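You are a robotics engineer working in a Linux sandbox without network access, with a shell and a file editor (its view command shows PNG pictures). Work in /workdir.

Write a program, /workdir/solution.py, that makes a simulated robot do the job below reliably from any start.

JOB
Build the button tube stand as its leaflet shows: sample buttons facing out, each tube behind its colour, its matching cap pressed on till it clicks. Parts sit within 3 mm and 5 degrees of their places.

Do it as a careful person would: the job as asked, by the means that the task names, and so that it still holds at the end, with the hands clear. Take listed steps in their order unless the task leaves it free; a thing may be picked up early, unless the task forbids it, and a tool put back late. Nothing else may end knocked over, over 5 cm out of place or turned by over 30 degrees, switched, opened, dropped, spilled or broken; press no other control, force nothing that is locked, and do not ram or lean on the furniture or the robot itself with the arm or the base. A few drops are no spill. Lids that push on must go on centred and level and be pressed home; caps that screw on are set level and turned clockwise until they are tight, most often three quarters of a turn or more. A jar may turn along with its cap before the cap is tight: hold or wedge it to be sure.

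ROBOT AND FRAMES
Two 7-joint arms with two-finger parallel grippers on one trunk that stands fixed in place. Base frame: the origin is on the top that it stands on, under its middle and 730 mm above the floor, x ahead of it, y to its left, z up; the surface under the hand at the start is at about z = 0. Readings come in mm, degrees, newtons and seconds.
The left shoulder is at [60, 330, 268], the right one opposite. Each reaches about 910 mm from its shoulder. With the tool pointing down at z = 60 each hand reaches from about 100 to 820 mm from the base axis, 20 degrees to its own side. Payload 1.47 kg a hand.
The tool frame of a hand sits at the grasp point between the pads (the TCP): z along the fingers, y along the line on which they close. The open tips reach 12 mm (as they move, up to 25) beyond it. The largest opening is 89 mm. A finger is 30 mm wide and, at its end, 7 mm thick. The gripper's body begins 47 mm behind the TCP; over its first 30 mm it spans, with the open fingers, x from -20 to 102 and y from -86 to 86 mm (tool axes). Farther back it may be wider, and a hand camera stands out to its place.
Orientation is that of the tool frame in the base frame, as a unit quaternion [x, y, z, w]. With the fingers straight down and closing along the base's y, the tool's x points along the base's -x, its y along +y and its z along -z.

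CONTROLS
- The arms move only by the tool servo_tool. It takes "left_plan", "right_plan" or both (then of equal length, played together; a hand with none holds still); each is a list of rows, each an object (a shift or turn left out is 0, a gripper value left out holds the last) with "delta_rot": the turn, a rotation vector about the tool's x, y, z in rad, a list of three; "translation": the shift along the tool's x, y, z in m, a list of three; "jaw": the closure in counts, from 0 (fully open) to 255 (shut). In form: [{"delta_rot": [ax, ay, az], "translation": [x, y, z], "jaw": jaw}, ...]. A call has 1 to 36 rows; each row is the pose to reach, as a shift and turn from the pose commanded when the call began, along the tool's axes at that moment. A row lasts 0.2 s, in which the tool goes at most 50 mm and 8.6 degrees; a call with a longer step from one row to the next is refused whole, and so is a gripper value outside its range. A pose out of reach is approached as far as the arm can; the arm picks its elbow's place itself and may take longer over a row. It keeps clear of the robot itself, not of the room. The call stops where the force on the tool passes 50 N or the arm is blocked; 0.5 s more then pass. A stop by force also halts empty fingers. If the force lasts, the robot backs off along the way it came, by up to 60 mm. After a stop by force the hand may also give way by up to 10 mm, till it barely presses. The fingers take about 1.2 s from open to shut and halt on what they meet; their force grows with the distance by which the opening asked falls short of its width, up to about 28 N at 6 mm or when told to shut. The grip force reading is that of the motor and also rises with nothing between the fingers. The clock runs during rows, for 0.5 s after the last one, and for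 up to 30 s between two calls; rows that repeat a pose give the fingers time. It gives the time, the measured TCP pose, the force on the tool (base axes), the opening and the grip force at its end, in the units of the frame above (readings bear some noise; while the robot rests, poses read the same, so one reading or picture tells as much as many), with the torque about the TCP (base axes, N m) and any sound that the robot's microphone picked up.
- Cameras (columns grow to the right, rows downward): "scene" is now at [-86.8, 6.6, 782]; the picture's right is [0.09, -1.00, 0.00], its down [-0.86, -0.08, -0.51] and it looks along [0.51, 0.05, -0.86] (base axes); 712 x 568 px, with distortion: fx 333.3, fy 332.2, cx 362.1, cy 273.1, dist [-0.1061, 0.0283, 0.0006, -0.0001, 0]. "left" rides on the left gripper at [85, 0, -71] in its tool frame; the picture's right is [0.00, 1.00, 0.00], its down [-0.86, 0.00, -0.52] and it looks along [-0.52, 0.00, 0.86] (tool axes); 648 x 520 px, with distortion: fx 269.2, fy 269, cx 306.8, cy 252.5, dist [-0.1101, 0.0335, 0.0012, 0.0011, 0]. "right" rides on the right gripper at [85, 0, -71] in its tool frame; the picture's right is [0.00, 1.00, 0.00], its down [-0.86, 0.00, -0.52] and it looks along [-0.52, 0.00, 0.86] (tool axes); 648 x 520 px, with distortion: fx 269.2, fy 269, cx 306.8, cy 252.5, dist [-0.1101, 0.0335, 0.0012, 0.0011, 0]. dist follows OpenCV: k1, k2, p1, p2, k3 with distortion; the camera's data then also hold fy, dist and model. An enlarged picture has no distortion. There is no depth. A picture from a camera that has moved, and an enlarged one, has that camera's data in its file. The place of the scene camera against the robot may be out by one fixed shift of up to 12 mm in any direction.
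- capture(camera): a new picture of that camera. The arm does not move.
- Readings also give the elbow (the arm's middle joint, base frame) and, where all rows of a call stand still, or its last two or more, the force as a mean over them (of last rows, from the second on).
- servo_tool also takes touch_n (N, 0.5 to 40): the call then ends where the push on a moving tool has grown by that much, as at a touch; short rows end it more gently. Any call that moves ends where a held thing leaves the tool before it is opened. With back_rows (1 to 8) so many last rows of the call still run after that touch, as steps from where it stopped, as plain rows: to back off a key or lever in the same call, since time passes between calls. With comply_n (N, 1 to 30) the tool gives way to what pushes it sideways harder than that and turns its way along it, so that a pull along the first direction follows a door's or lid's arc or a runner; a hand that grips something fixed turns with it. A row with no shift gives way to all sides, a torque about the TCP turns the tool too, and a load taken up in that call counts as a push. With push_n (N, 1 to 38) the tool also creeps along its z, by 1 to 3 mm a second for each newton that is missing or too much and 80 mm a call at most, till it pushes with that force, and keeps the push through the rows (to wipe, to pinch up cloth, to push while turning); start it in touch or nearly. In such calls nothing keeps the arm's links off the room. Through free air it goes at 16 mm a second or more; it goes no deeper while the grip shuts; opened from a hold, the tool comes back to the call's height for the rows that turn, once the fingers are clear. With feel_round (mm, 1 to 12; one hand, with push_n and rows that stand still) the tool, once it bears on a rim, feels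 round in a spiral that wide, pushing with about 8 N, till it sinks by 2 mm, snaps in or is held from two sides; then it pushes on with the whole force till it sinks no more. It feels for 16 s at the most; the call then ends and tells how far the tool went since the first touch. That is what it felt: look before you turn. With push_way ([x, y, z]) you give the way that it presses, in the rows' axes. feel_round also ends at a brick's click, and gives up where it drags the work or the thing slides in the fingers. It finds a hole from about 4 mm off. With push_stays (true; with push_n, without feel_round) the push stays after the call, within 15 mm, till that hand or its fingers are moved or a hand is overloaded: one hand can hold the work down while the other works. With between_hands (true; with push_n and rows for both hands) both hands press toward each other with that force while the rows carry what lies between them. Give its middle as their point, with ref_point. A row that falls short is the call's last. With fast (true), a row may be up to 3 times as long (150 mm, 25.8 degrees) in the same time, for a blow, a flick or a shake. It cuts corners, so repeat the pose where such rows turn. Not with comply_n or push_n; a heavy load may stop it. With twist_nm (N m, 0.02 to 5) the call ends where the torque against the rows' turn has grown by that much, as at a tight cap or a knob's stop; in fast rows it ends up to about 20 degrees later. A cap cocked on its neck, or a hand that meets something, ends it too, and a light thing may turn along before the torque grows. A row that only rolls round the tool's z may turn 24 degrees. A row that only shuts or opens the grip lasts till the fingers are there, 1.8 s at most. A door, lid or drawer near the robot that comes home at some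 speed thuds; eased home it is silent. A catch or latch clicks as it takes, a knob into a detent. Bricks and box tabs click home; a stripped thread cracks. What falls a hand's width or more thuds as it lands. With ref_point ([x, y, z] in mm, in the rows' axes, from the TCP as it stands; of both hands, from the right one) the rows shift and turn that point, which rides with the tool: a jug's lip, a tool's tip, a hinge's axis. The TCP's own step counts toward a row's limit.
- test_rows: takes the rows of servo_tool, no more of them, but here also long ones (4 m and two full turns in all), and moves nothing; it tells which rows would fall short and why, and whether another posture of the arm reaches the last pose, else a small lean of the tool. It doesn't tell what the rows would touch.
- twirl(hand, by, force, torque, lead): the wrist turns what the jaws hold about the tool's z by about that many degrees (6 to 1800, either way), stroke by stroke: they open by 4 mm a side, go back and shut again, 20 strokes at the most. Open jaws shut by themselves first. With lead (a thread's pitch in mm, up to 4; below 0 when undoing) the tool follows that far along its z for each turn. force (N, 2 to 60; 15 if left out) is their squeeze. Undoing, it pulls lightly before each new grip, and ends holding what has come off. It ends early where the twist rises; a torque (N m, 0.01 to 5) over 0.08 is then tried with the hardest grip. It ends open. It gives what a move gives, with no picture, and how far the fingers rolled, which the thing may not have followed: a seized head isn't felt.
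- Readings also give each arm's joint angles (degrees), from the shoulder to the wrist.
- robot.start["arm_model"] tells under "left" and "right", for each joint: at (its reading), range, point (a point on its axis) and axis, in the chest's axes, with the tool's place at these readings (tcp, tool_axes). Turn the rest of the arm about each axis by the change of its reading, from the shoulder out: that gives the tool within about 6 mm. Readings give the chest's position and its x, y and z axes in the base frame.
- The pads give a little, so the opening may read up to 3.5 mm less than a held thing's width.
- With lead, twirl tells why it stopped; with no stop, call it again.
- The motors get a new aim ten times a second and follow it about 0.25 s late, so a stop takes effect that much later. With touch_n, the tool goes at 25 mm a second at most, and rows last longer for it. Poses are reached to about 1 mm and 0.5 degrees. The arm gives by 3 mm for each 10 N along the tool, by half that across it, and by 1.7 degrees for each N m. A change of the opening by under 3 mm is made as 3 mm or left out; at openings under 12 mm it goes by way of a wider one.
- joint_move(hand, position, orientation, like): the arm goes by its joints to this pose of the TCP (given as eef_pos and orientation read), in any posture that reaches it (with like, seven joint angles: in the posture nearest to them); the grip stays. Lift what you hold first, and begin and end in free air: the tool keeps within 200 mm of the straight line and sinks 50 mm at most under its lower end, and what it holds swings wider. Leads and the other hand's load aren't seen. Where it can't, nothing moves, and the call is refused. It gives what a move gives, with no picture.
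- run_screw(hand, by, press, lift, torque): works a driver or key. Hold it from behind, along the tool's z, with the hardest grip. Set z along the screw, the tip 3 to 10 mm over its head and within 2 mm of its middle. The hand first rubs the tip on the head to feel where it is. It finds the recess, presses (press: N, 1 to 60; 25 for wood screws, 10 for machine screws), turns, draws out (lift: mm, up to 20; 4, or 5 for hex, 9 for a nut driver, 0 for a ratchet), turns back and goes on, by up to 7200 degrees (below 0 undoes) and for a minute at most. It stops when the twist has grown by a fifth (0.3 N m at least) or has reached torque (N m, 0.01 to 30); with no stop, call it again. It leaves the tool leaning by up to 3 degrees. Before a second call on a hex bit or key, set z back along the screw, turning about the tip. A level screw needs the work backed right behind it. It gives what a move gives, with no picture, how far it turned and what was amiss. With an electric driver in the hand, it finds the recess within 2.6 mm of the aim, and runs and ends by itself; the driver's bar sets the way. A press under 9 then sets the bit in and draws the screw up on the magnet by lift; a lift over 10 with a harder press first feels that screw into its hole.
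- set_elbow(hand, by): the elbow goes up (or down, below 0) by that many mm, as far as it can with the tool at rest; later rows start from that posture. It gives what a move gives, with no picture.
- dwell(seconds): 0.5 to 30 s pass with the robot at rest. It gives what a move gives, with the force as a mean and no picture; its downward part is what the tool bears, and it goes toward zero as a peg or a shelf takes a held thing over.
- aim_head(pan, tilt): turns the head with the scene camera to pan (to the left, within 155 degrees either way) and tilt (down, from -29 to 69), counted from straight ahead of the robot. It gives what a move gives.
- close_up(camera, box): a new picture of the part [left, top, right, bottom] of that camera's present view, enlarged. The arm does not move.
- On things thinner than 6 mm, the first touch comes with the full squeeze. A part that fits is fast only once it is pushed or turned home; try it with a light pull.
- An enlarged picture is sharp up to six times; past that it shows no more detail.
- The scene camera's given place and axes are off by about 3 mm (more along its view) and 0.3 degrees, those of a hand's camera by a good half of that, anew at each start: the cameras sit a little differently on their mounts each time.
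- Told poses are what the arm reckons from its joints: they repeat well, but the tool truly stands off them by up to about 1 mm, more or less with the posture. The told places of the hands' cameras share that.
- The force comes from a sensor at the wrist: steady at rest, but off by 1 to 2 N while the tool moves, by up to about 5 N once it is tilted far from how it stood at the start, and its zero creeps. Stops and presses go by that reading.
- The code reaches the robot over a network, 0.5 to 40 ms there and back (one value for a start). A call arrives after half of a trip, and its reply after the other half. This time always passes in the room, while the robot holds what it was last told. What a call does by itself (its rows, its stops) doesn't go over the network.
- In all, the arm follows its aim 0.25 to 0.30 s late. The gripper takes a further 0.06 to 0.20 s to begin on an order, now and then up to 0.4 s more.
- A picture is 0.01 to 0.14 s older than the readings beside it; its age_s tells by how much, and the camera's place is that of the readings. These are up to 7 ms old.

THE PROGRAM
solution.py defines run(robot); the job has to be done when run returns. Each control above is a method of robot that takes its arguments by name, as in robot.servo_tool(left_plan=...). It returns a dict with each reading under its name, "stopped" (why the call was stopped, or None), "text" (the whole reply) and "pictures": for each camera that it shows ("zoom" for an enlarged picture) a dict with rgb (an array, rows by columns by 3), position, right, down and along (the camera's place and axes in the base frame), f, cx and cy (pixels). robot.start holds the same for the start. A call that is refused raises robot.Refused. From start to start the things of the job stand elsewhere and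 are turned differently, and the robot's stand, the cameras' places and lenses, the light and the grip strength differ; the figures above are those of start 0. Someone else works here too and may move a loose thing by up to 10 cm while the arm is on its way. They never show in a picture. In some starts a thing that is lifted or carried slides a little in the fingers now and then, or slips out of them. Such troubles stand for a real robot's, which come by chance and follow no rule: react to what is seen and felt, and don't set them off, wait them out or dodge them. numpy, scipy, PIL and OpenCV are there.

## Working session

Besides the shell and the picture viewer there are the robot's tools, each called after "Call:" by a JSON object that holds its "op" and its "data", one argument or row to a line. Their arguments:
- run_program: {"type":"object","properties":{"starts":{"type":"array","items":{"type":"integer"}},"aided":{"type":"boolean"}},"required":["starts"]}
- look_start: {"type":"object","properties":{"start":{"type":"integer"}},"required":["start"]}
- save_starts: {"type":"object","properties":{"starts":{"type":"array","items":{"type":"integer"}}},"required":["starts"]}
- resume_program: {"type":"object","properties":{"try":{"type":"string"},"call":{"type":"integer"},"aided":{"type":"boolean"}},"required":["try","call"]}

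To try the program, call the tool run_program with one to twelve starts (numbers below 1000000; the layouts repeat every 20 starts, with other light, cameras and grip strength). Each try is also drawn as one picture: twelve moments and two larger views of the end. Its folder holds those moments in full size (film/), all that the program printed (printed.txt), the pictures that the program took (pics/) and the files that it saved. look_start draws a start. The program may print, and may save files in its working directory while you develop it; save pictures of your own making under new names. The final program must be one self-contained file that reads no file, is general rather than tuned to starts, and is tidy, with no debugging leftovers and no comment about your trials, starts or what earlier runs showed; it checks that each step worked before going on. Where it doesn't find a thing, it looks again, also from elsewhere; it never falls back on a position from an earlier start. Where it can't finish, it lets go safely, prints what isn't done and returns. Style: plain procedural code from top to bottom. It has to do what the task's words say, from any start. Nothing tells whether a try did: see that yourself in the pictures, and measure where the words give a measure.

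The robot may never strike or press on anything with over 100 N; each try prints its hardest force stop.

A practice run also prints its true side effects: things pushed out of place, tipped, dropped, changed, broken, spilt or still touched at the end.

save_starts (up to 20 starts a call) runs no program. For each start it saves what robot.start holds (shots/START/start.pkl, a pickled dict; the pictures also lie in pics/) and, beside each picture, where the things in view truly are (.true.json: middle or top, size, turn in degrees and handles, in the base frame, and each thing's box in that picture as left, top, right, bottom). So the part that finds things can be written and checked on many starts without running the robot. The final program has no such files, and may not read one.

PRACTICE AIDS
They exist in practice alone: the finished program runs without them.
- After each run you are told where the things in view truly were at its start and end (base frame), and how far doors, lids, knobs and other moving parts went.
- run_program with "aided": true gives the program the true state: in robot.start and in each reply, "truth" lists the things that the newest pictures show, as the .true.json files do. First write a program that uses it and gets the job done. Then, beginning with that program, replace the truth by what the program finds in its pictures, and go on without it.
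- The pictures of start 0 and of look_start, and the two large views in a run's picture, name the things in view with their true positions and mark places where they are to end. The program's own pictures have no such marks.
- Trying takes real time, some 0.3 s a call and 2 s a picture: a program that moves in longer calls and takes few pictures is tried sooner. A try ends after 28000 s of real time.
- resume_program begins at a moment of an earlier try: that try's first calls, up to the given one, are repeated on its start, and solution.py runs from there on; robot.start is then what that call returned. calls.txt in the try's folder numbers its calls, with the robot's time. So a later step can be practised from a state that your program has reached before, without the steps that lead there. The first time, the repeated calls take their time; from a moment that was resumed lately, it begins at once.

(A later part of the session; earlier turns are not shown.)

```bash
cd /workdir && cat mk.sh; ls dev; cat dev/wrap.py dev/drop.py dev/xA.py dev/xB.py; cat dev/res.py dev/mkstate.py dev/xP.py
```

```text
#!/bin/bash
cd /workdir
if [ "$1" = final ]; then cat src/p*.py > solution.py; else cat src/p*.py dev/wrap.py "$@" > solution.py; fi
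python -m pyflakes solution.py 2>/dev/null || python -m py_compile solution.py
a1.py
ba1.py
baseline_solution.py
blk.sh
cal0.pkl
colstat.py
crop.py
drop.py
e1.py
e2.py
e3.py
e4.py
e5.py
e6.py
e7.py
f.sh
h.py
kin.py
lg.py
lg.sh
mkstate.py
mock.py
mont.py
res.py
s1.py
s2.py
s3.py
s4.py
s5.py
show.sh
src_0400
src_0520
src_0600
src_0700
src_1025
src_1200
state.py
t1.py
t10.py
t11.py
t12.py
t13.py
t14.py
t15.py
t16.py
t17.py
t18.py
t19.py
t2.py
t20.py
t21.py
t22.py
t23.py
t24.py
t3.py
t30.py
t31.py
t32.py
t33.py
t34.py
t35.py
t36.py
t37.py
t38.py
t39.py
t4.py
t40.py
t41.py
t42.py
t43.py
t44.py
t45.py
t46.py
t47.py
t48.py
t5.py
t6.py
t7.py
t8.py
t9.py
vis.py
wrap.py
xA.py
xB.py
xD.py
xP.py
xR.py
xS.py
xlib.py

# ======== dev wrapper
import warnings as _w; _w.simplefilter('ignore')
import pickle as _pk, builtins as _bi, time as _tm, traceback as _tb
np.set_printoptions(precision=2,suppress=True,linewidth=220)
_log=open('log.txt','w'); _D={'n':0,'T':{},'job':None,'tag':''}
def _p(*a): _bi.print(*a,file=_log,flush=True)
def _e(p): return Rotation.from_matrix(p[:3,:3]).as_euler('xyz',degrees=True)
def _tn(part): return {'base':'tube stand base','plate':'holed plate','strip':'sample strip','end':'end piece','tube':part.colour+' button tube','cap':part.colour+' tube cap'}[part.kind]
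def _truth(part,pose=None):
    pose=part.pose if pose is None else pose
    L=[t for t in _D.get('truth',[]) if t['name']==_tn(part)]
    if not L or pose is None: return None
    return min(L,key=lambda t:np.linalg.norm(pose[:3,3]-t['centre']))
def _err(part,pose=None):
    pose=part.pose if pose is None else pose
    t=_truth(part,pose)
    if t is None: return 'no truth'
    c=carry_points(pose,(-2,0,0)) if part.kind=='strip' else pose[:3,3]
    return f"err {c-t['centre']} yaw {(_e(pose)[2]-t['yaw'])%180-90 if part.kind not in ROUND else 0:.2f} tilt {lean(pose):.1f}/{t['tilt']}"
_command=command
def command(job,control,**a):
    _D['job']=job
    if job.now['clock']>_D.get('cap',1300): raise SystemError('time cap')
    try: r=_command(job,control,**a)
    except Exception as x: _p('   REFUSED',control,str(x)[:300]); raise
    _D['calls']=_D.get('calls',0)+1
    if 'truth' in r and control in('capture','close_up'): _D['truth']=r['truth']
    if control in('capture','close_up'):
        _D['n']+=1; pic=dict(list(r['pictures'].values())[0]); cam=a['camera']
        who=[f.name for f in _tb.extract_stack()][-8:-1]; who=(['x']+[w for w in who if w not in('look','overview','look_down','g','run','take','look_over','look_round','<listcomp>')])[-1]
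        st={k:v for k,v in vars(job).items() if k not in('robot','scene','now')}
        st['now']={k:v for k,v in job.now.items() if k not in('pictures','text','truth','arm_model')}
        name=f"{_D['n']:03d}_{_D['tag']}_{who}_{cam}"
        _pk.dump({'pic':pic,'cam':cam,'job':st,'truth':r.get('truth'),'part':_D.get('index')},open(name+'.pkl','wb')); _p('   pic',_D['calls'],name)
    elif 'left_eef_pos' in r:
        hs=[h for h in SIDE if h+'_plan' in a or a.get('hand')==h]
        for h in hs:
            t=tool_of(job,h); o={k:v for k,v in a.items() if k in('touch_n','feel_round','push_n')}
            _p(f"  {_D['calls']} {h[0]} {r['clock']} {control[:5]} at {t[:3,3]} hd {heading_of(t):.1f} ln {lean(t,-1):.1f} F {r[h+'_wrist_force']} w {width_of(job,h)} J {np.round(r[h+'_joint angles']).astype(int)}",o or '',(r['stopped'] or '')[:70],r.get('heard',''))
    return r
def _wrap(name,after):
    f=globals()[name]
    def g(*a,**k):
        r=f(*a,**k)
        try: after(r,*a,**k)
        except Exception: _p('LOGERR',_tb.format_exc())
        return r
    globals()[name]=g
_wrap('search',lambda r,job,part,*a,**k:_p('   search',part.name,f'merit {r[1]:.2f}',None if r[0] is None else (r[0][:3,3],_e(r[0])),_err(part,r[0])))
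_wrap('track',lambda r,part,parts,views,*a,**k:_p('   track',part.name,*(('!! None',) if r is None else (f'sup {support(model(part.kind),r,views,solids_of(parts,part)):.2f} moved',(r-part.pose)[:3,3],_err(part,r)))))
_wrap('measure_hold',lambda r,job,v:_p('   hold',job.hold.part.name,job.hold.pose[:3,3],_err(job.hold.part)))
_wrap('read_samples',lambda r,job:_p('   samples',r,'shift',job.scene_shift,job.mounts))
for _n in('take','set_in','relocate','lower_into','pick','found_in_seat'): _wrap(_n,lambda r,job,part,*a,_n=_n:None if r and _n not in('relocate','found_in_seat') else _p('   !!',_n,part.name,r))
_wrap('best_grip',lambda r,job,part,*a:None if not part.stray or 'prospect' in [f.name for f in _tb.extract_stack()] else _p('   grip',r and (r.by_top,r.opening,round(r.room,1),round(r.merit,1))))
_wrap('held_by_top',lambda r,job:_p('   by_top',r) if job.hold.part.stray else None)
_wrap('lift_by_ends',lambda r,job,part:_p('   !! lift_by_ends'))
_wrap('drag',lambda r,job,part:_p('   !! drag'))
_wrap('make_room',lambda r,job,part:_p('   !! make_room',r))
_wrap('hand_over',lambda r,job:_p('   !! hand_over',r))
_wrap('set_in',lambda r,job,part,*a:_p('   check',part.name,r,_err(part,seat_of(job,part))))
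_wrap('feel_round',lambda r,job,w:_p('   RIM',_D['tag']))
def print(*a): _p('   PRINT',*a); _bi.print(*a)
_build_in=build_in
def build_in(job,part):
    _D['tag']=part.name.replace(' ','_'); _D['index']=[p is part for p in job.parts].index(True); _p('==',part.name)
    return _build_in(job,part)
_run=run
def run(robot):
    try: _run(robot)
    except Exception: _p('CRASH',_tb.format_exc()); _bi.print('CRASH',_tb.format_exc()[-300:]); return
    _D['tag']='final'; job=_D['job']; command(job,'close_up',camera='scene',box=[float(v) for v in np.r_[project(job.scene,job.base.pose[:3,3])-[110,80],project(job.scene,job.base.pose[:3,3])+[110,50]]])

# ======== drop experiments
_rng=None
_play=play
def play(job,hand,rows,goal,**o):
    global _rng
    if _rng is None: _rng=np.random.default_rng(int(abs(job.robot.start['left_eef_pos'][0]*977+job.mounts['left'][0]*1e4)))
    st=[f.name for f in _tb.extract_stack()]
    if job.hold and 'bring' in st and _D['index'] in _D['drops']:
        if _D.get('plan') is None: _D['plan']=_rng.uniform(*_D.get('range',(1,12)))
        last=np.linalg.norm((goal@job.hold.pose-seat_of(job,job.hold.part))[:2,3])<np.hypot(*HANDLING[job.hold.part.kind].aside)+3
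        if _D['plan']<len(rows) or last:
            k=int(_D['plan']) if _D['plan']<len(rows) else int(_rng.integers(len(rows)))
            rows=rows[:k+3]; rows[k]['jaw']=jaw_counts(job.hold.width+16); _D['drops'].remove(_D['index']); _D['plan']=None
            _p('   !! DROP',job.hold.part.name,'row',k); _play(job,hand,rows,goal,**o); command(job,'dwell',seconds=1); return
        _D['plan']-=len(rows)
    _play(job,hand,rows,goal,**o)
_b2=build_in
def build_in(job,part):
    i=[p is part for p in job.parts].index(True)
    if i>_D['until']: return False
    if i in _D.get('skip',()): part.pose0=part.pose; return True
    return _b2(job,part)
def run(robot):
    try:
        job=new_job(robot); survey(job)
        for i,part in enumerate(job.parts):
            if i==0 or i in _D.get('skip',()) or i>_D['until'] or not part.carrier.seated: continue
            if build_in(job,part): part.pose,part.seated=seat_of(job,part),True
            else: _bi.print('FAILED',part.name)
        for hand in SIDE: park(job,hand)
    except Exception: _p('CRASH',_tb.format_exc()); _bi.print('CRASH',_tb.format_exc()[-200:])
def print(*a): _p('   PRINT',*a)
_D.update(drops=[1,2,3,4,4],until=4,cap=1300,range=(1,12))
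_new_job=new_job
def new_job(robot):
    job=_new_job(robot); r=np.random.default_rng(int(abs(robot.start['left_eef_pos'][0]*131+job.mounts['left'][1]*1e4)))
    _D.update(drops=[int(i) for i in r.choice(range(5,12),4,replace=False)]+[12,13],until=13,cap=1700,range=(1,18)); return job

# ======== resume helper
def resumed(robot):
    d=min(_STATE,key=lambda d:abs(d['job']['now']['clock']-robot.start['clock'])); job=SimpleNamespace(**d['job']); job.robot=robot
    job.now=robot.dwell(seconds=0.5); _D['job']=job; _D['index']=d['part']; _D['tag']='r'
    job.scene=view_of(robot.capture(camera='scene')['pictures']['scene'])
    return job,job.parts[d['part']]
def tshow(job,part,tag=''):
    r=command(job,'close_up',camera='scene',box=[float(v) for v in np.r_[project(job.scene,job.base.pose[:3,3]+(120,0,0))-[130,80],project(job.scene,job.base.pose[:3,3]+(120,0,0))+[130,80]]])
    _bi.print(tag,[(t['centre'],t['yaw'],t['tilt']) for t in r['truth'] if t['name']==_tn(part)])
import sys,pickle,base64,glob,re,os
S=[]
for pat in sys.argv[1:]:
    f=sorted(glob.glob('/workdir/runs/'+pat+'*relocate_scene.pkl'))[0]
    d=pickle.load(open(f,'rb')); d['pic']=None; d['truth']=None; S.append(d)
    print(f[14:],re.search(r'pic (\d+) '+os.path.basename(f)[:-4],open(os.path.dirname(f)+'/log.txt').read())[1],d['job']['now']['clock'])
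open('/workdir/dev/state.py','w').write("import base64\n_STATE=_pk.loads(base64.b64decode(%r))\n"%base64.b64encode(pickle.dumps(S)))
_wrap('drag',lambda r,job,part:tshow(job,part,'dragged'))
def run(robot):
    job,part=resumed(robot); _D['cap']=job.now['clock']+420
    try:
        print(relocate(job,part,[part.pose])); tshow(job,part,'before')
        print(build_in(job,part))
        for h in SIDE: park(job,h)
    except Exception: _p('CRASH',_tb.format_exc()); _bi.print('CRASH',_tb.format_exc()[-200:])
```

```bash
cd /workdir && cat dev/h.py dev/lg.py dev/s1.py; python dev/lg.py runs/040_start* | head -120
```

```text
import pickle,glob,sys,time,json,os,re
src=''.join(open(f).read() for f in sorted(glob.glob('/workdir/src/p*.py')))
exec(compile(src,'/tmp/all.py','exec')); open('/tmp/all.py','w').write(src)
from PIL import Image
np.set_printoptions(precision=2,suppress=True,linewidth=200)
def load(f): return pickle.load(open(f,'rb'))
def start(s): return load(f'/workdir/shots/{s}/start.pkl')
def tool_in(st,h): return pose_at(st[h+'_eef_pos'],Rotation.from_quat(st[h+'_orientation']).as_matrix())
def draw(view,items,scale=1,box=None):
    im=np.clip(view.rgb,0,255).astype(np.uint8); im=cv2.resize(im,None,fx=scale,fy=scale,interpolation=cv2.INTER_CUBIC)
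    for shape,pose,*o in items:
        P,a,off,w,_=edge_offsets(shape,pose,view,(o[0] if o else []),1.0)
        for u in (project(view,P)+.5)*scale-.5: cv2.circle(im,tuple(int(v) for v in np.rint(u*8)),8,(0,255,0),-1,cv2.LINE_AA,3)
    if box is not None: im=im[box[1]*scale:box[3]*scale,box[0]*scale:box[2]*scale]
    return im
def mont(ims,cols,out='/workdir/v.png'):
    W=max(i.shape[1] for i in ims);H=max(i.shape[0] for i in ims); M=np.zeros((H*((len(ims)+cols-1)//cols),W*cols,3),np.uint8)
    for k,i in enumerate(ims): M[(k//cols)*H:(k//cols)*H+i.shape[0],(k%cols)*W:(k%cols)*W+i.shape[1]]=i
    Image.fromarray(M).save(out)
def eul(p): return Rotation.from_matrix(p[:3,:3]).as_euler('xyz',degrees=True)
def finger_mount(v,opening):
    v.hand=[]
    sh=block_model(hand_blocks(opening)[:1],1.5)
    P,w,a,b,o=np.moveaxis(sh.edges,1,0); e=CAMERA_PLACE-P
    keep=(((a*e).sum(1)>0)!=((b*e).sum(1)>0))&(P[:,2]>-4); sh.edges=sh.edges[keep]
    p=fit(sh,v.tool,[v],[],[3,3,3,0,0,0],v.tool[:3,:3],reaches=(5,4,3,2,1.2,.8))
    return CAMERA_PLACE-(p[:3,3]-v.tool[:3,3])@v.tool[:3,:3]
_m={}
BIAS=np.array([.7,0,-1.3])
def mounts(s):
    if s not in _m:
        st=start(s); _m[s]={h:finger_mount(view_of(st['pictures'][h],tool_in(st,h),opening=st[h+'_gripper_width']),st[h+'_gripper_width'])+BIAS for h in SIDE}
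    return _m[s]
def snum(f): return int(re.search(r'start(\d+)',f)[1])
def pview(f,cal=True):
    p=load(f)
    if p['cam']=='scene': v=view_of(p)
    else: v=view_of(p,pose_at(p['tcp'],p['R']),mounts(snum(f))[p['cam']] if cal else CAMERA_PLACE,p['width'])
    v.truth=p.get('truth'); v.cam=p['cam']; v.width=p.get('width'); return v
def tpose(t): return pose_at(t['centre'],spin('z',t['yaw']+90))
def files(k,runs='01[12]'): return sorted(glob.glob(f'/workdir/runs/{runs}_start*/*{k}*.pkl'))
def rec(f):
    d=load(f); j=SimpleNamespace(**d['job']); cam=d['cam']
    if cam=='scene': v=view_of(d['pic']); v.eye+=j.scene_shift
    else: v=view_of(d['pic'],tool_of(j,cam),j.mounts[cam],width_of(j,cam))
    v.cam=cam; j.truth=d['truth'] or []; j.part=None if d['part'] is None else j.parts[d['part']]
    return j,v
def tn(part): return {'base':'tube stand base','plate':'holed plate','strip':'sample strip','end':'end piece','tube':part.colour+' button tube','cap':part.colour+' tube cap'}[part.kind]
def tru(j,part,pose=None):
    pose=part.pose if pose is None else pose
    L=[t for t in j.truth if t['name']==tn(part)]
    return min(L,key=lambda t:np.linalg.norm(pose[:3,3]-t['centre'])) if L else None
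def G(pat): return sorted(glob.glob('/workdir/runs/'+pat+'.pkl'))
def raw(f): return np.asarray(load(f)['pic']['rgb'])
import sys,re
for d in sys.argv[1:]:
    print('####',d); t=open(d+'/log.txt').read(); 
    for blk in t.split('\n== ')[1:]:
        L=blk.split('\n'); out=[]
        for l in L[1:]:
            l=re.sub(r'\s+',' ',l.replace('array','')).strip()
            if l.startswith('search'):
                m=re.search(r'merit (\S+) \(\(\[(.*?)\]\).*?(err \[.*?\]|no truth)(?: yaw (\S+) tilt (\S+))?',l)
                if m: out.append(f"S{m[1]}@{[round(float(v)) for v in m[2].split(',')]} e{[round(float(v)) for v in m[3][5:-1].split()] if m[3][0]=='e' else '?'} t{m[5]}".replace(', ',','))
                else: out.append('S-none')
            elif 'DROP' in l: out.append('DROP')
            elif l.startswith('track') and 'None' in l: out.append('notrack:'+l.split()[-3])
            elif l.startswith('!! pick'): out.append('PICKFAIL')
            elif l.startswith('!! hand_over'): out.append('HO:'+l[-5:].strip())
            elif l.startswith('!! lift_by'): out.append('LIFT')
            elif l.startswith('!! drag'): out.append('DRAG')
            elif l.startswith('!! make_room True'): out.append('ROOM')
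            elif l.startswith('RIM'): out.append('RIM')
            elif l.startswith('!! lower'): out.append('LOWERFAIL')
            elif l.startswith('!! found_in_seat') and 'True' in l: out.append('INSEAT')
            elif l.startswith('check'): out.append('OK' if ' True ' in l else 'x')
            elif 'left the tool' in l: out.append('SLIP')
            elif 'passed its limit' in l or 'blocked' in l or 'REFUSED' in l or 'CRASH' in l: out.append('<<'+l[:5]+l[l.find('stopped'):][:60]+'>>')
        if out!=['OK']: print(L[0]+':',' '.join(out))
import sys; sys.path.insert(0,'/workdir/dev')
from h import *
def groups(pat):
    out=[];cur=[]
    for f in G(pat):
        if cur and (int(os.path.basename(f)[:3])!=int(os.path.basename(cur[-1])[:3])+1 or os.path.dirname(f)!=os.path.dirname(cur[-1])): cur=[]
        cur.append(f)
        if f.endswith('scene.pkl'): out.append(cur); cur=[]
    return out
def case(g):
    j,_=rec(g[-1]); views=[rec(f)[1] for f in g]
    if np.ndim(j.back)==0: j.back=np.array([j.back,middle_of(j)[1],0])
    for v in views: v.open&=~covered(v,leaflet(j).solids)
    T=[t for f in g for t in (load(f)['truth'] or []) if t['name']==tn(j.part)]
    if j.part.kind=='end':
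        other=[p for p in j.parts if p.kind=='end' and p is not j.part][0]
        T=[t for t in T if np.linalg.norm(np.subtract(t['centre'],other.pose[:3,3]))>8]
    return j,views,(T[-1] if T else None)
def one(g):
    j,views,t=case(g); p=j.part; p.stray=True; t0=time.time()
    pose,m=search(j,p,views,[p.pose,seat_of(j,p)])
    e=None if t is None or pose is None else (carry_points(pose,(-2*(p.kind=='strip'),0,0))-t['centre']).round()
    return f"{g[0][14:45]:32s} n{len(g)} m {m:.2f} at {None if pose is None else pose[:3,3].round()} err {e} tilt {0 if pose is None else lean(pose):.0f}/{t and t['tilt']} {'' if e is not None and np.abs(e).max()<4 else 'BAD'} {time.time()-t0:.0f}s"
if __name__=='__main__':
    from multiprocessing import Pool
    gs=[]
    for pat in sys.argv[2:]:
        seen={}
        for g in groups(pat):
            j,_=rec(g[-1])
            if j.part is None or j.part.seated or (os.environ.get("K") and j.part.kind!=os.environ["K"]): continue
            T=[tuple(np.round(np.array(t['centre'])/10)) for t in j.truth if t['name']==tn(j.part)]
            k=(os.path.dirname(g[0]),j.parts.index(j.part) if 0 else [q is j.part for q in j.parts].index(True))
            seen[k]=seen.get(k,0)+1
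            if seen[k]<=int(sys.argv[1]): gs.append(g)
    with Pool(2) as P:
        for r in P.imap(one,gs): print(r,flush=True)
#### runs/040_start55
end piece: DROP x S0.65@[216,-242,27] e[1,-2,0] t90.6/90 <<REFUSd>> <<REFUSd>> S0.60@[216,-242,27] e[1,-2,0] t89.7/90 HO:True RIM OK
end piece: DROP x S0.40@[224,226,39] e[13,66,-30] t17.6/0 S0.47@[474,128,38] e[263,-32,-31] t12.1/0 S0.43@[247,160,52] e[36,0,-17] t13.6/0 S0.37@[221,226,37] e[10,66,-32] t24.5/0 S0.35@[249,155,64] e[38,-5,-5] t7.5/0
holed plate: DROP x S0.67@[317,-4,25] e[0,-1,0] t21.9/26 DRAG S0.72@[342,-19,26] e[1,-1,0] t0.0/0 RIM x S0.55@[250,-4,82] e[1,-1,-2] t1.1/2 notrack:plate PICKFAIL S0.73@[249,-4,84] e[0,-1,0] t2.2/2 RIM x S0.59@[251,2,59] e[1,-1,-1] t7.1/7 x S0.36@[249,3,77] e[-2,0,17] t0.9/7 S0.44@[473,-186,41] e[222,-189,-19] t77.2/7 S0.44@[479,-179,35] e[228,-182,-25] t90.0/7 notrack:plate PICKFAIL S0.42@[480,-179,37] e[229,-182,-23] t90.8/7 notrack:plate PICKFAIL S0.43@[480,-179,36] e[229,-182,-24] t90.7/7 PICKFAIL S0.50@[480,-179,36] e[229,-182,-24] t90.8/7 notrack:plate PICKFAIL S0.51@[480,-178,36] e[229,-181,-24] t90.9/7
sample strip: DROP x S0.55@[313,0,23] e[0,0,1] t73.0/104 S0.64@[313,0,23] e[0,0,1] t71.6/104 LIFT S0.79@[357,3,24] e[0,-1,0] t92.0/90 <<CRASH:>>
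#### runs/040_start56
end piece: DROP x S0.63@[270,96,45] e[0,1,0] t0.3/0 S0.67@[270,96,45] e[0,1,0] t0.1/0 OK
end piece: DROP x S0.57@[271,-395,44] e[1,0,-1] t0.8/0 S0.55@[271,-395,45] e[1,0,0] t0.9/0 RIM OK
holed plate: DROP x S0.81@[398,-150,26] e[1,0,0] t0.0/0 S0.80@[398,-150,26] e[1,0,0] t0.0/0 OK
sample strip: DROP x S0.59@[362,-152,22] e[0,0,0] t70.4/107 S0.63@[362,-151,21] e[0,1,0] t70.2/107 LIFT S0.85@[409,-146,24] e[0,0,0] t91.8/90 SLIP HO:False S0.84@[408,-147,24] e[-1,0,0] t92.0/90 HO:True DROP x S0.32@[311,-16,85] e[5,2,-8] t89.5/89 S0.59@[306,-18,93] e[1,0,0] t93.5/89 S0.63@[306,-19,93] e[0,0,0] t92.7/89 HO:True RIM LOWERFAIL RIM LOWERFAIL x S0.86@[492,-151,39] e[1,0,-2] t1.0/178 RIM x S0.47@[252,-139,38] e[-3,0,-12] t2.1/169 LIFT S0.74@[365,-150,21] e[1,-1,0] t60.6/62 LIFT S0.82@[406,-151,24] e[0,1,0] t88.0/90 HO:True OK
#### runs/040_start57
end piece: DROP x S0.40@[465,155,30] e[417,-44,4] t139.5/90 S0.47@[475,-161,39] e[255,84,-6] t143.1/0 S0.36@[482,-297,42] e[262,-52,-3] t178.7/0 S0.36@[246,155,64] e[198,-44,38] t12.5/90 S0.36@[226,121,30] e[178,-78,4] t81.3/90
end piece: <<REFUSd>> DROP x S0.60@[219,-245,46] e[0,0,1] t0.3/0 S0.64@[219,-246,45] e[0,-1,0] t0.4/0 RIM OK
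holed plate: DROP x S0.67@[339,1,26] e[0,1,0] t0.0/0 S0.73@[339,0,26] e[0,0,0] t0.0/0 x S0.35@[252,2,77] e[0,1,17] t1.0/7 S0.38@[252,3,78] e[0,2,18] t1.1/7 S0.34@[253,2,77] e[1,1,17] t1.2/7 S0.38@[253,2,74] e[1,1,14] t0.5/7 S0.36@[252,2,77] e[0,1,17] t1.2/7
sample strip: DROP x S0.76@[398,-3,21] e[-1,0,1] t65.3/66 LIFT S0.79@[352,5,25] e[-1,1,1] t90.0/90 HO:True DROP x S0.53@[316,1,47] e[-9,1,5] t26.5/0 S0.79@[326,0,44] e[1,0,1] t0.6/0 OK
#### runs/040_start58
end piece: DROP x S0.61@[265,83,44] e[1,0,-1] t0.5/0 RIM OK
end piece: DROP x S0.56@[270,-345,44] e[1,-1,-1] t1.9/0 S0.58@[270,-345,45] e[1,-1,0] t1.3/0 OK
holed plate: DROP x S0.75@[401,-100,26] e[1,0,0] t0.0/0 S0.74@[401,-100,25] e[1,0,-1] t0.5/0 OK
sample strip: DROP notrack:plate x S0.24@[295,-103,108] e[6,-1,19] t35.2/90 S0.34@[279,-102,77] e[-11,0,-11] t22.6/90 S0.56@[287,-102,91] e[-1,0,1] t88.7/90 HO:True DROP x S0.41@[360,-1,41] e[-3,3,-19] t99.2/90 S0.39@[366,-5,67] e[2,-2,7] t89.1/90 notrack:strip PICKFAIL S0.56@[365,-3,58] e[2,0,-3] t104.9/90 PICKFAIL S0.58@[364,-4,59] e[5,0,-1] t104.1/90 PICKFAIL S0.57@[362,-4,59] e[4,0,-1] t103.3/90 PICKFAIL S0.61@[360,-4,59] e[3,0,-1] t102.2/90 PICKFAIL S0.60@[357,-4,60] e[4,0,0] t101.2/90 HO:True OK
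#### runs/040_start59
end piece: DROP x S0.56@[230,-192,30] e[1,0,0] t66.0/65 PICKFAIL S0.56@[230,-192,29] e[1,0,-1] t66.0/65 PICKFAIL <<72 r stopped (right hand): the arm was blocked (forearm on someth>> <<74 r stopped (right hand): the arm was blocked; the commanded pos>> <<REFUSd>> <<REFUSd>> <<77 l stopped in row 12 (right hand): the force on the tool passed>> S0.48@[229,-193,29] e[0,-1,-1] t65.4/65 <<REFUSd>> <<REFUSd>> PICKFAIL ROOM <<86 l stopped in row 12 (right hand): the force on the tool passed>> S0.51@[230,-193,28] e[1,-1,-2] t65.2/65 <<REFUSd>> <<REFUSd>> PICKFAIL ROOM <<REFUSd>> <<REFUSd>> S0.56@[230,-193,28] e[1,-1,-2] t65.7/65 ROOM S0.57@[230,-192,29] e[1,0,-1] t65.7/65 ROOM S0.57@[230,-192,29] e[1,0,-1] t66.5/65 ROOM S0.57@[230,-192,29] e[1,0,-1] t65.8/65 ROOM S0.57@[230,-192,29] e[1,0,-1] t65.9/65 ROOM S0.58@[230,-193,29] e[1,-1,-1] t65.5/65
end piece: DROP x S0.53@[219,194,28] e[-1,0,-1] t66.9/64 DRAG S0.52@[194,191,29] e[-1,0,-1] t62.5/63 <<REFUSd>> <<REFUSd>> PICKFAIL S0.51@[194,192,29] e[-1,1,-1] t62.4/63 <<REFUSd>> <<REFUSd>> PICKFAIL S0.53@[194,191,29] e[-1,0,-1] t62.5/63 DRAG S0.51@[176,190,15] e[-1,-1,0] t90.5/90 <<REFUSd>> <<REFUSd>> PICKFAIL S0.51@[176,190,14] e[-1,-1,-1] t90.2/90 <<REFUSd>> <<REFUSd>> PICKFAIL S0.51@[176,190,14] e[-1,-1,-1] t89.7/90 <<REFUSd>> <<REFUSd>> PICKFAIL S0.52@[176,190,15] e[-1,-1,0] t90.7/90 <<REFUSd>> <<REFUSd>> PICKFAIL S0.52@[176,190,15] e[-1,-1,0] t91.0/90 <<REFUSd>> <<REFUSd>> PICKFAIL S0.51@[176,190,15] e[-1,-1,0] t89.8/90
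holed plate: DROP x S0.72@[343,2,26] e[0,1,0] t0.0/0 S0.73@[343,1,26] e[0,0,0] t0.0/0 x <<CRASH:>>
#### runs/040_start60
end piece: DROP x S0.54@[220,199,34] e[1,0,0] t78.8/78 DRAG S0.53@[194,198,35] e[1,-1,1] t79.1/78 <<REFUSd>> <<REFUSd>> PICKFAIL S0.53@[194,199,34] e[1,0,0] t78.5/78 <<REFUSd>> <<REFUSd>> PICKFAIL S0.54@[194,199,34] e[1,0,0] t78.3/78 <<REFUSd>> <<REFUSd>> PICKFAIL S0.52@[194,199,34] e[1,0,0] t78.5/78 <<REFUSd>> <<REFUSd>> PICKFAIL S0.53@[194,199,34] e[1,0,0] t78.7/78 <<REFUSd>> <<REFUSd>> PICKFAIL S0.51@[194,198,35] e[1,0,1] t78.1/78 DRAG S0.52@[171,199,21] e[1,0,1] t94.3/94 <<REFUSd>> <<REFUSd>> PICKFAIL S0.53@[171,199,20] e[1,0,0] t93.7/94 <<REFUSd>> <<REFUSd>> PICKFAIL S0.53@[171,199,20] e[1,0,0] t93.8/94
end piece: DROP x S0.53@[220,-124,39] e[0,0,0] t90.0/90 PICKFAIL S0.54@[220,-124,38] e[0,0,-1] t90.7/90 HO:True RIM OK
holed plate: SLIP x S0.70@[354,0,26] e[1,0,0] t0.0/0 DROP x S0.70@[335,1,26] e[1,0,0] t0.0/0 S0.68@[335,1,26] e[1,0,0] t0.0/0 x S0.37@[252,2,77] e[1,1,17] t1.3/7 S0.39@[475,15,35] e[224,14,-25] t102.0/7 S0.43@[478,20,35] e[227,19,-25] t90.0/7 DRAG S0.40@[479,20,35] e[228,19,-25] t90.3/7 DRAG S0.41@[479,19,35] e[228,18,-25] t90.1/7 DRAG S0.40@[480,35,39] e[229,34,-21] t88.9/7 DRAG S0.42@[479,43,37] e[228,42,-23] t91.0/7 DRAG S0.49@[479,43,37] e[228,42,-23] t90.8/7 DRAG <<CRASH:>>
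#### runs/040_start61
end piece: DROP x S0.59@[198,-153,13] e[0,1,-1] t100.6/100 S0.59@[198,-153,13] e[0,1,-1] t100.3/100 SLIP HO:False S0.54@[206,-158,14] e[0,0,-1] t90.6/90 HO:True OK
end piece: DROP x S0.50@[166,272,6] e[0,0,0] t88.8/90 S0.50@[166,272,6] e[0,0,0] t90.2/90 <<REFUSd>> <<REFUSd>> PICKFAIL S0.50@[166,272,6] e[0,0,0] t90.1/90 <<REFUSd>> <<REFUSd>> PICKFAIL S0.50@[166,272,6] e[0,0,0] t90.4/90 <<REFUSd>> <<REFUSd>> PICKFAIL S0.50@[166,272,6] e[0,0,0] t90.5/90 <<REFUSd>> <<REFUSd>> PICKFAIL S0.51@[166,272,6] e[0,0,0] t90.1/90 <<REFUSd>> <<REFUSd>> PICKFAIL S0.49@[166,272,6] e[0,0,0] t90.3/90 <<REFUSd>> <<REFUSd>> PICKFAIL S0.50@[166,272,6] e[0,0,0] t90.6/90 <<REFUSd>> <<REFUSd>> PICKFAIL S0.51@[166,272,6] e[0,0,0] t90.0/90 <<REFUSd>> <<REFUSd>> PICKFAIL <<250 rstopped (right hand): the arm was blocked (forearm on someth>> <<252 rstopped (right hand): the arm was blocked (forearm on someth>> <<REFUSd>> <<REFUSd>> S0.38@[167,273,5] e[1,1,-1] t90.2/90 S0.51@[167,272,5] e[1,0,-1] t89.0/90 S0.49@[166,272,6] e[0,0,0] t89.9/90 <<REFUSd>> <<REFUSd>> DRAG S0.50@[166,272,6] e[0,0,0] t90.2/90
holed plate: DROP x S0.80@[395,51,26] e[0,0,0] t0.0/0 S0.73@[395,51,26] e[0,0,0] t0.0/0 x S0.36@[302,51,78] e[0,0,18] t1.4/7 S0.44@[522,-154,42] e[220,-205,-18] t102.5/7 S0.37@[527,-154,38] e[225,-205,-22] t95.4/7 S0.39@[304,50,74] e[2,-1,14] t0.4/7 S0.35@[303,51,78] e[1,0,18] t1.5/7
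sample strip: DROP x S0.69@[384,51,25] e[0,1,1] t90.0/90 S0.75@[384,51,25] e[0,1,1] t90.0/90 LIFT S0.81@[408,57,28] e[0,0,0] t77.4/78 <<CRASH:>>
#### runs/040_start62
end piece: DROP x S0.58@[200,-193,29] e[1,1,-1] t65.1/64 PICKFAIL S0.62@[200,-194,30] e[1,0,0] t63.5/64 PICKFAIL <<73 r stopped in row 3 (right hand): the arm was blocked (upper ar>> <<REFUSd>> <<REFUSd>> S0.52@[200,-193,30] e[1,1,0] t64.6/64 PICKFAIL S0.62@[200,-194,30] e[1,0,0] t63.4/64 DRAG S0.50@[180,-191,14] e[1,0,-1] t90.6/90 <<REFUSd>> <<REFUSd>> PICKFAIL S0.52@[179,-191,15] e[0,0,0] t89.9/90 <<REFUSd>> <<REFUSd>> PICKFAIL S0.53@[179,-191,15] e[0,0,0] t89.8/90 <<REFUSd>> <<REFUSd>> PICKFAIL <<REFUSd>> S0.52@[179,-191,15] e[0,0,0] t88.3/90 <<REFUSd>> <<REFUSd>> PICKFAIL <<REFUSd>> S0.53@[179,-191,15] e[0,0,0] t89.8/90 <<REFUSd>> <<REFUSd>> PICKFAIL S0.53@[180,-192,15] e[1,0,0] t89.7/90
end piece: DROP x S0.39@[222,226,38] e[8,64,-31] t20.4/0 S0.45@[476,170,34] e[262,8,-35] t80.9/0 S0.44@[480,127,38] e[266,-35,-31] t122.2/0 DRAG S0.42@[481,128,48] e[267,-34,-21] t27.7/0 DRAG S0.40@[482,128,46] e[268,-34,-23] t28.0/0 S0.49@[477,139,31] e[263,-23,-38] t139.3/0 S0.43@[481,118,48] e[267,-44,-21] t23.6/0 DRAG S0.43@[481,113,48] e[267,-49,-21] t22.5/0 DRAG S0.41@[481,121,49] e[267,-41,-20] t114.5/0 DRAG S0.42@[482,120,54] e[268,-42,-15] t24.0/0 DRAG S0.41@[482,127,50] e[268,-35,-19] t116.7/0 DRAG S0.42@[482,123,49] e[268,-39,-20] t25.3/0 DRAG S0.42@[482,117,52] e[268,-45,-17] t25.9/0 DRAG S0.43@[482,116,50] e[268,-46,-19] t26.8/0
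holed plate: <<CRASH:>>
#### runs/040_start63
end piece: DROP x S0.37@[224,227,39] e[-38,104,0] t17.3/90 S0.45@[476,175,29] e[214,52,-10] t124.6/90 S0.42@[480,54,48] e[218,-69,9] t1.6/90 S0.40@[481,180,34] e[219,57,-5] t89.8/90 S0.41@[225,228,35] e[-37,105,-4] t17.1/90
end piece: DROP x S0.53@[277,-208,38] e[0,1,0] t81.3/82 <<REFUSd>> <<REFUSd>> PICKFAIL S0.57@[277,-209,37] e[0,0,-1] t82.4/82 <<REFUSd>> <<REFUSd>> PICKFAIL S0.56@[278,-208,36] e[1,1,-2] t81.9/82 <<REFUSd>> <<REFUSd>> PICKFAIL S0.57@[277,-208,36] e[0,1,-2] t81.7/82 <<REFUSd>> <<REFUSd>> PICKFAIL S0.59@[277,-208,38] e[0,1,0] t81.8/82 <<REFUSd>> <<REFUSd>> PICKFAIL S0.59@[278,-208,37] e[1,1,-1] t81.5/82 PICKFAIL ROOM S0.57@[278,-209,37] e[1,0,-1] t81.4/82 PICKFAIL ROOM S0.57@[277,-208,38] e[0,1,0] t82.0/82 notrack:cap PICKFAIL ROOM S0.58@[278,-208,37] e[1,1,-1] t82.1/82 notrack:cap PICKFAIL ROOM S0.60@[277,-208,37] e[0,1,-1] t81.8/82
holed plate: DROP x S0.71@[333,4,26] e[0,0,0] t0.0/0 S0.71@[333,5,26] e[0,1,0] t0.0/0 DRAG S0.65@[339,2,26] e[0,1,0] t0.0/0 x S0.30@[252,1,76] e[0,1,30] t1.1/3 S0.47@[474,131,36] e[222,131,-10] t102.7/3 S0.43@[478,87,35] e[226,87,-11] t90.0/3 DRAG S0.47@[479,87,35] e[227,87,-11] t90.3/3 DRAG S0.49@[479,87,35] e[227,87,-11] t90.3/3 DRAG S0.50@[479,87,35] e[227,87,-11] t90.6/3 DRAG S0.50@[479,87,35] e[227,87,-11] t90.6/3 <<CRASH:>>
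#### runs/040_start64
end piece: DROP notrack:base x S0.37@[256,159,46] e[47,4,-23] t149.5/0 S0.41@[249,153,57] e[40,-2,-12] t2.4/0 S0.39@[245,152,54] e[36,-3,-15] t121.1/0 S0.39@[255,150,68] e[46,-5,-1] t5.3/0 S0.38@[243,152,56] e[34,-3,-13] t171.9/0
end piece: DROP x S0.61@[220,-212,24] e[0,0,1] t103.9/104 PICKFAIL <<135 rstopped in row 2 (right hand): the arm was blocked (upper ar>> <<137 rstopped in row 2 (right hand): the arm was blocked (forearm >> <<REFUSd>> <<REFUSd>> S0.55@[220,-212,24] e[0,0,1] t103.2/104 HO:True notrack:base x S0.62@[220,-245,45] e[-1,0,0] t0.3/0 <<REFUSd>> OK
holed plate: notrack:plate PICKFAIL S0.86@[355,0,27] e[0,0,1] t0.2/0 DROP x S0.69@[356,0,26] e[1,0,0] t0.0/0 RIM RIM x S0.61@[255,4,58] e[2,0,-2] t7.0/7 notrack:plate PICKFAIL S0.62@[254,4,59] e[1,0,-1] t7.1/7 notrack:plate PICKFAIL S0.61@[255,4,58] e[2,0,-2] t7.0/7 notrack:plate PICKFAIL S0.62@[255,4,58] e[2,0,-2] t7.0/7 notrack:plate PICKFAIL S0.61@[255,4,58] e[2,0,-2] t6.9/7 notrack:plate PICKFAIL S0.62@[254,4,58] e[1,0,-2] t7.0/7 notrack:plate PICKFAIL S0.61@[255,4,58] e[2,0,-2] t7.0/7 notrack:plate PICKFAIL S0.62@[254,4,59] e[1,0,-1] t7.0/7
sample strip: DROP DROP x S0.52@[481,-2,10] e[2,-1,-1] t112.8/112 LIFT S0.77@[353,3,25] e[1,0,1] t90.0/90 HO:True notrack:base x S0.66@[438,2,38] e[-1,-1,0] t3.2/8 <<CRASH:>>
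```

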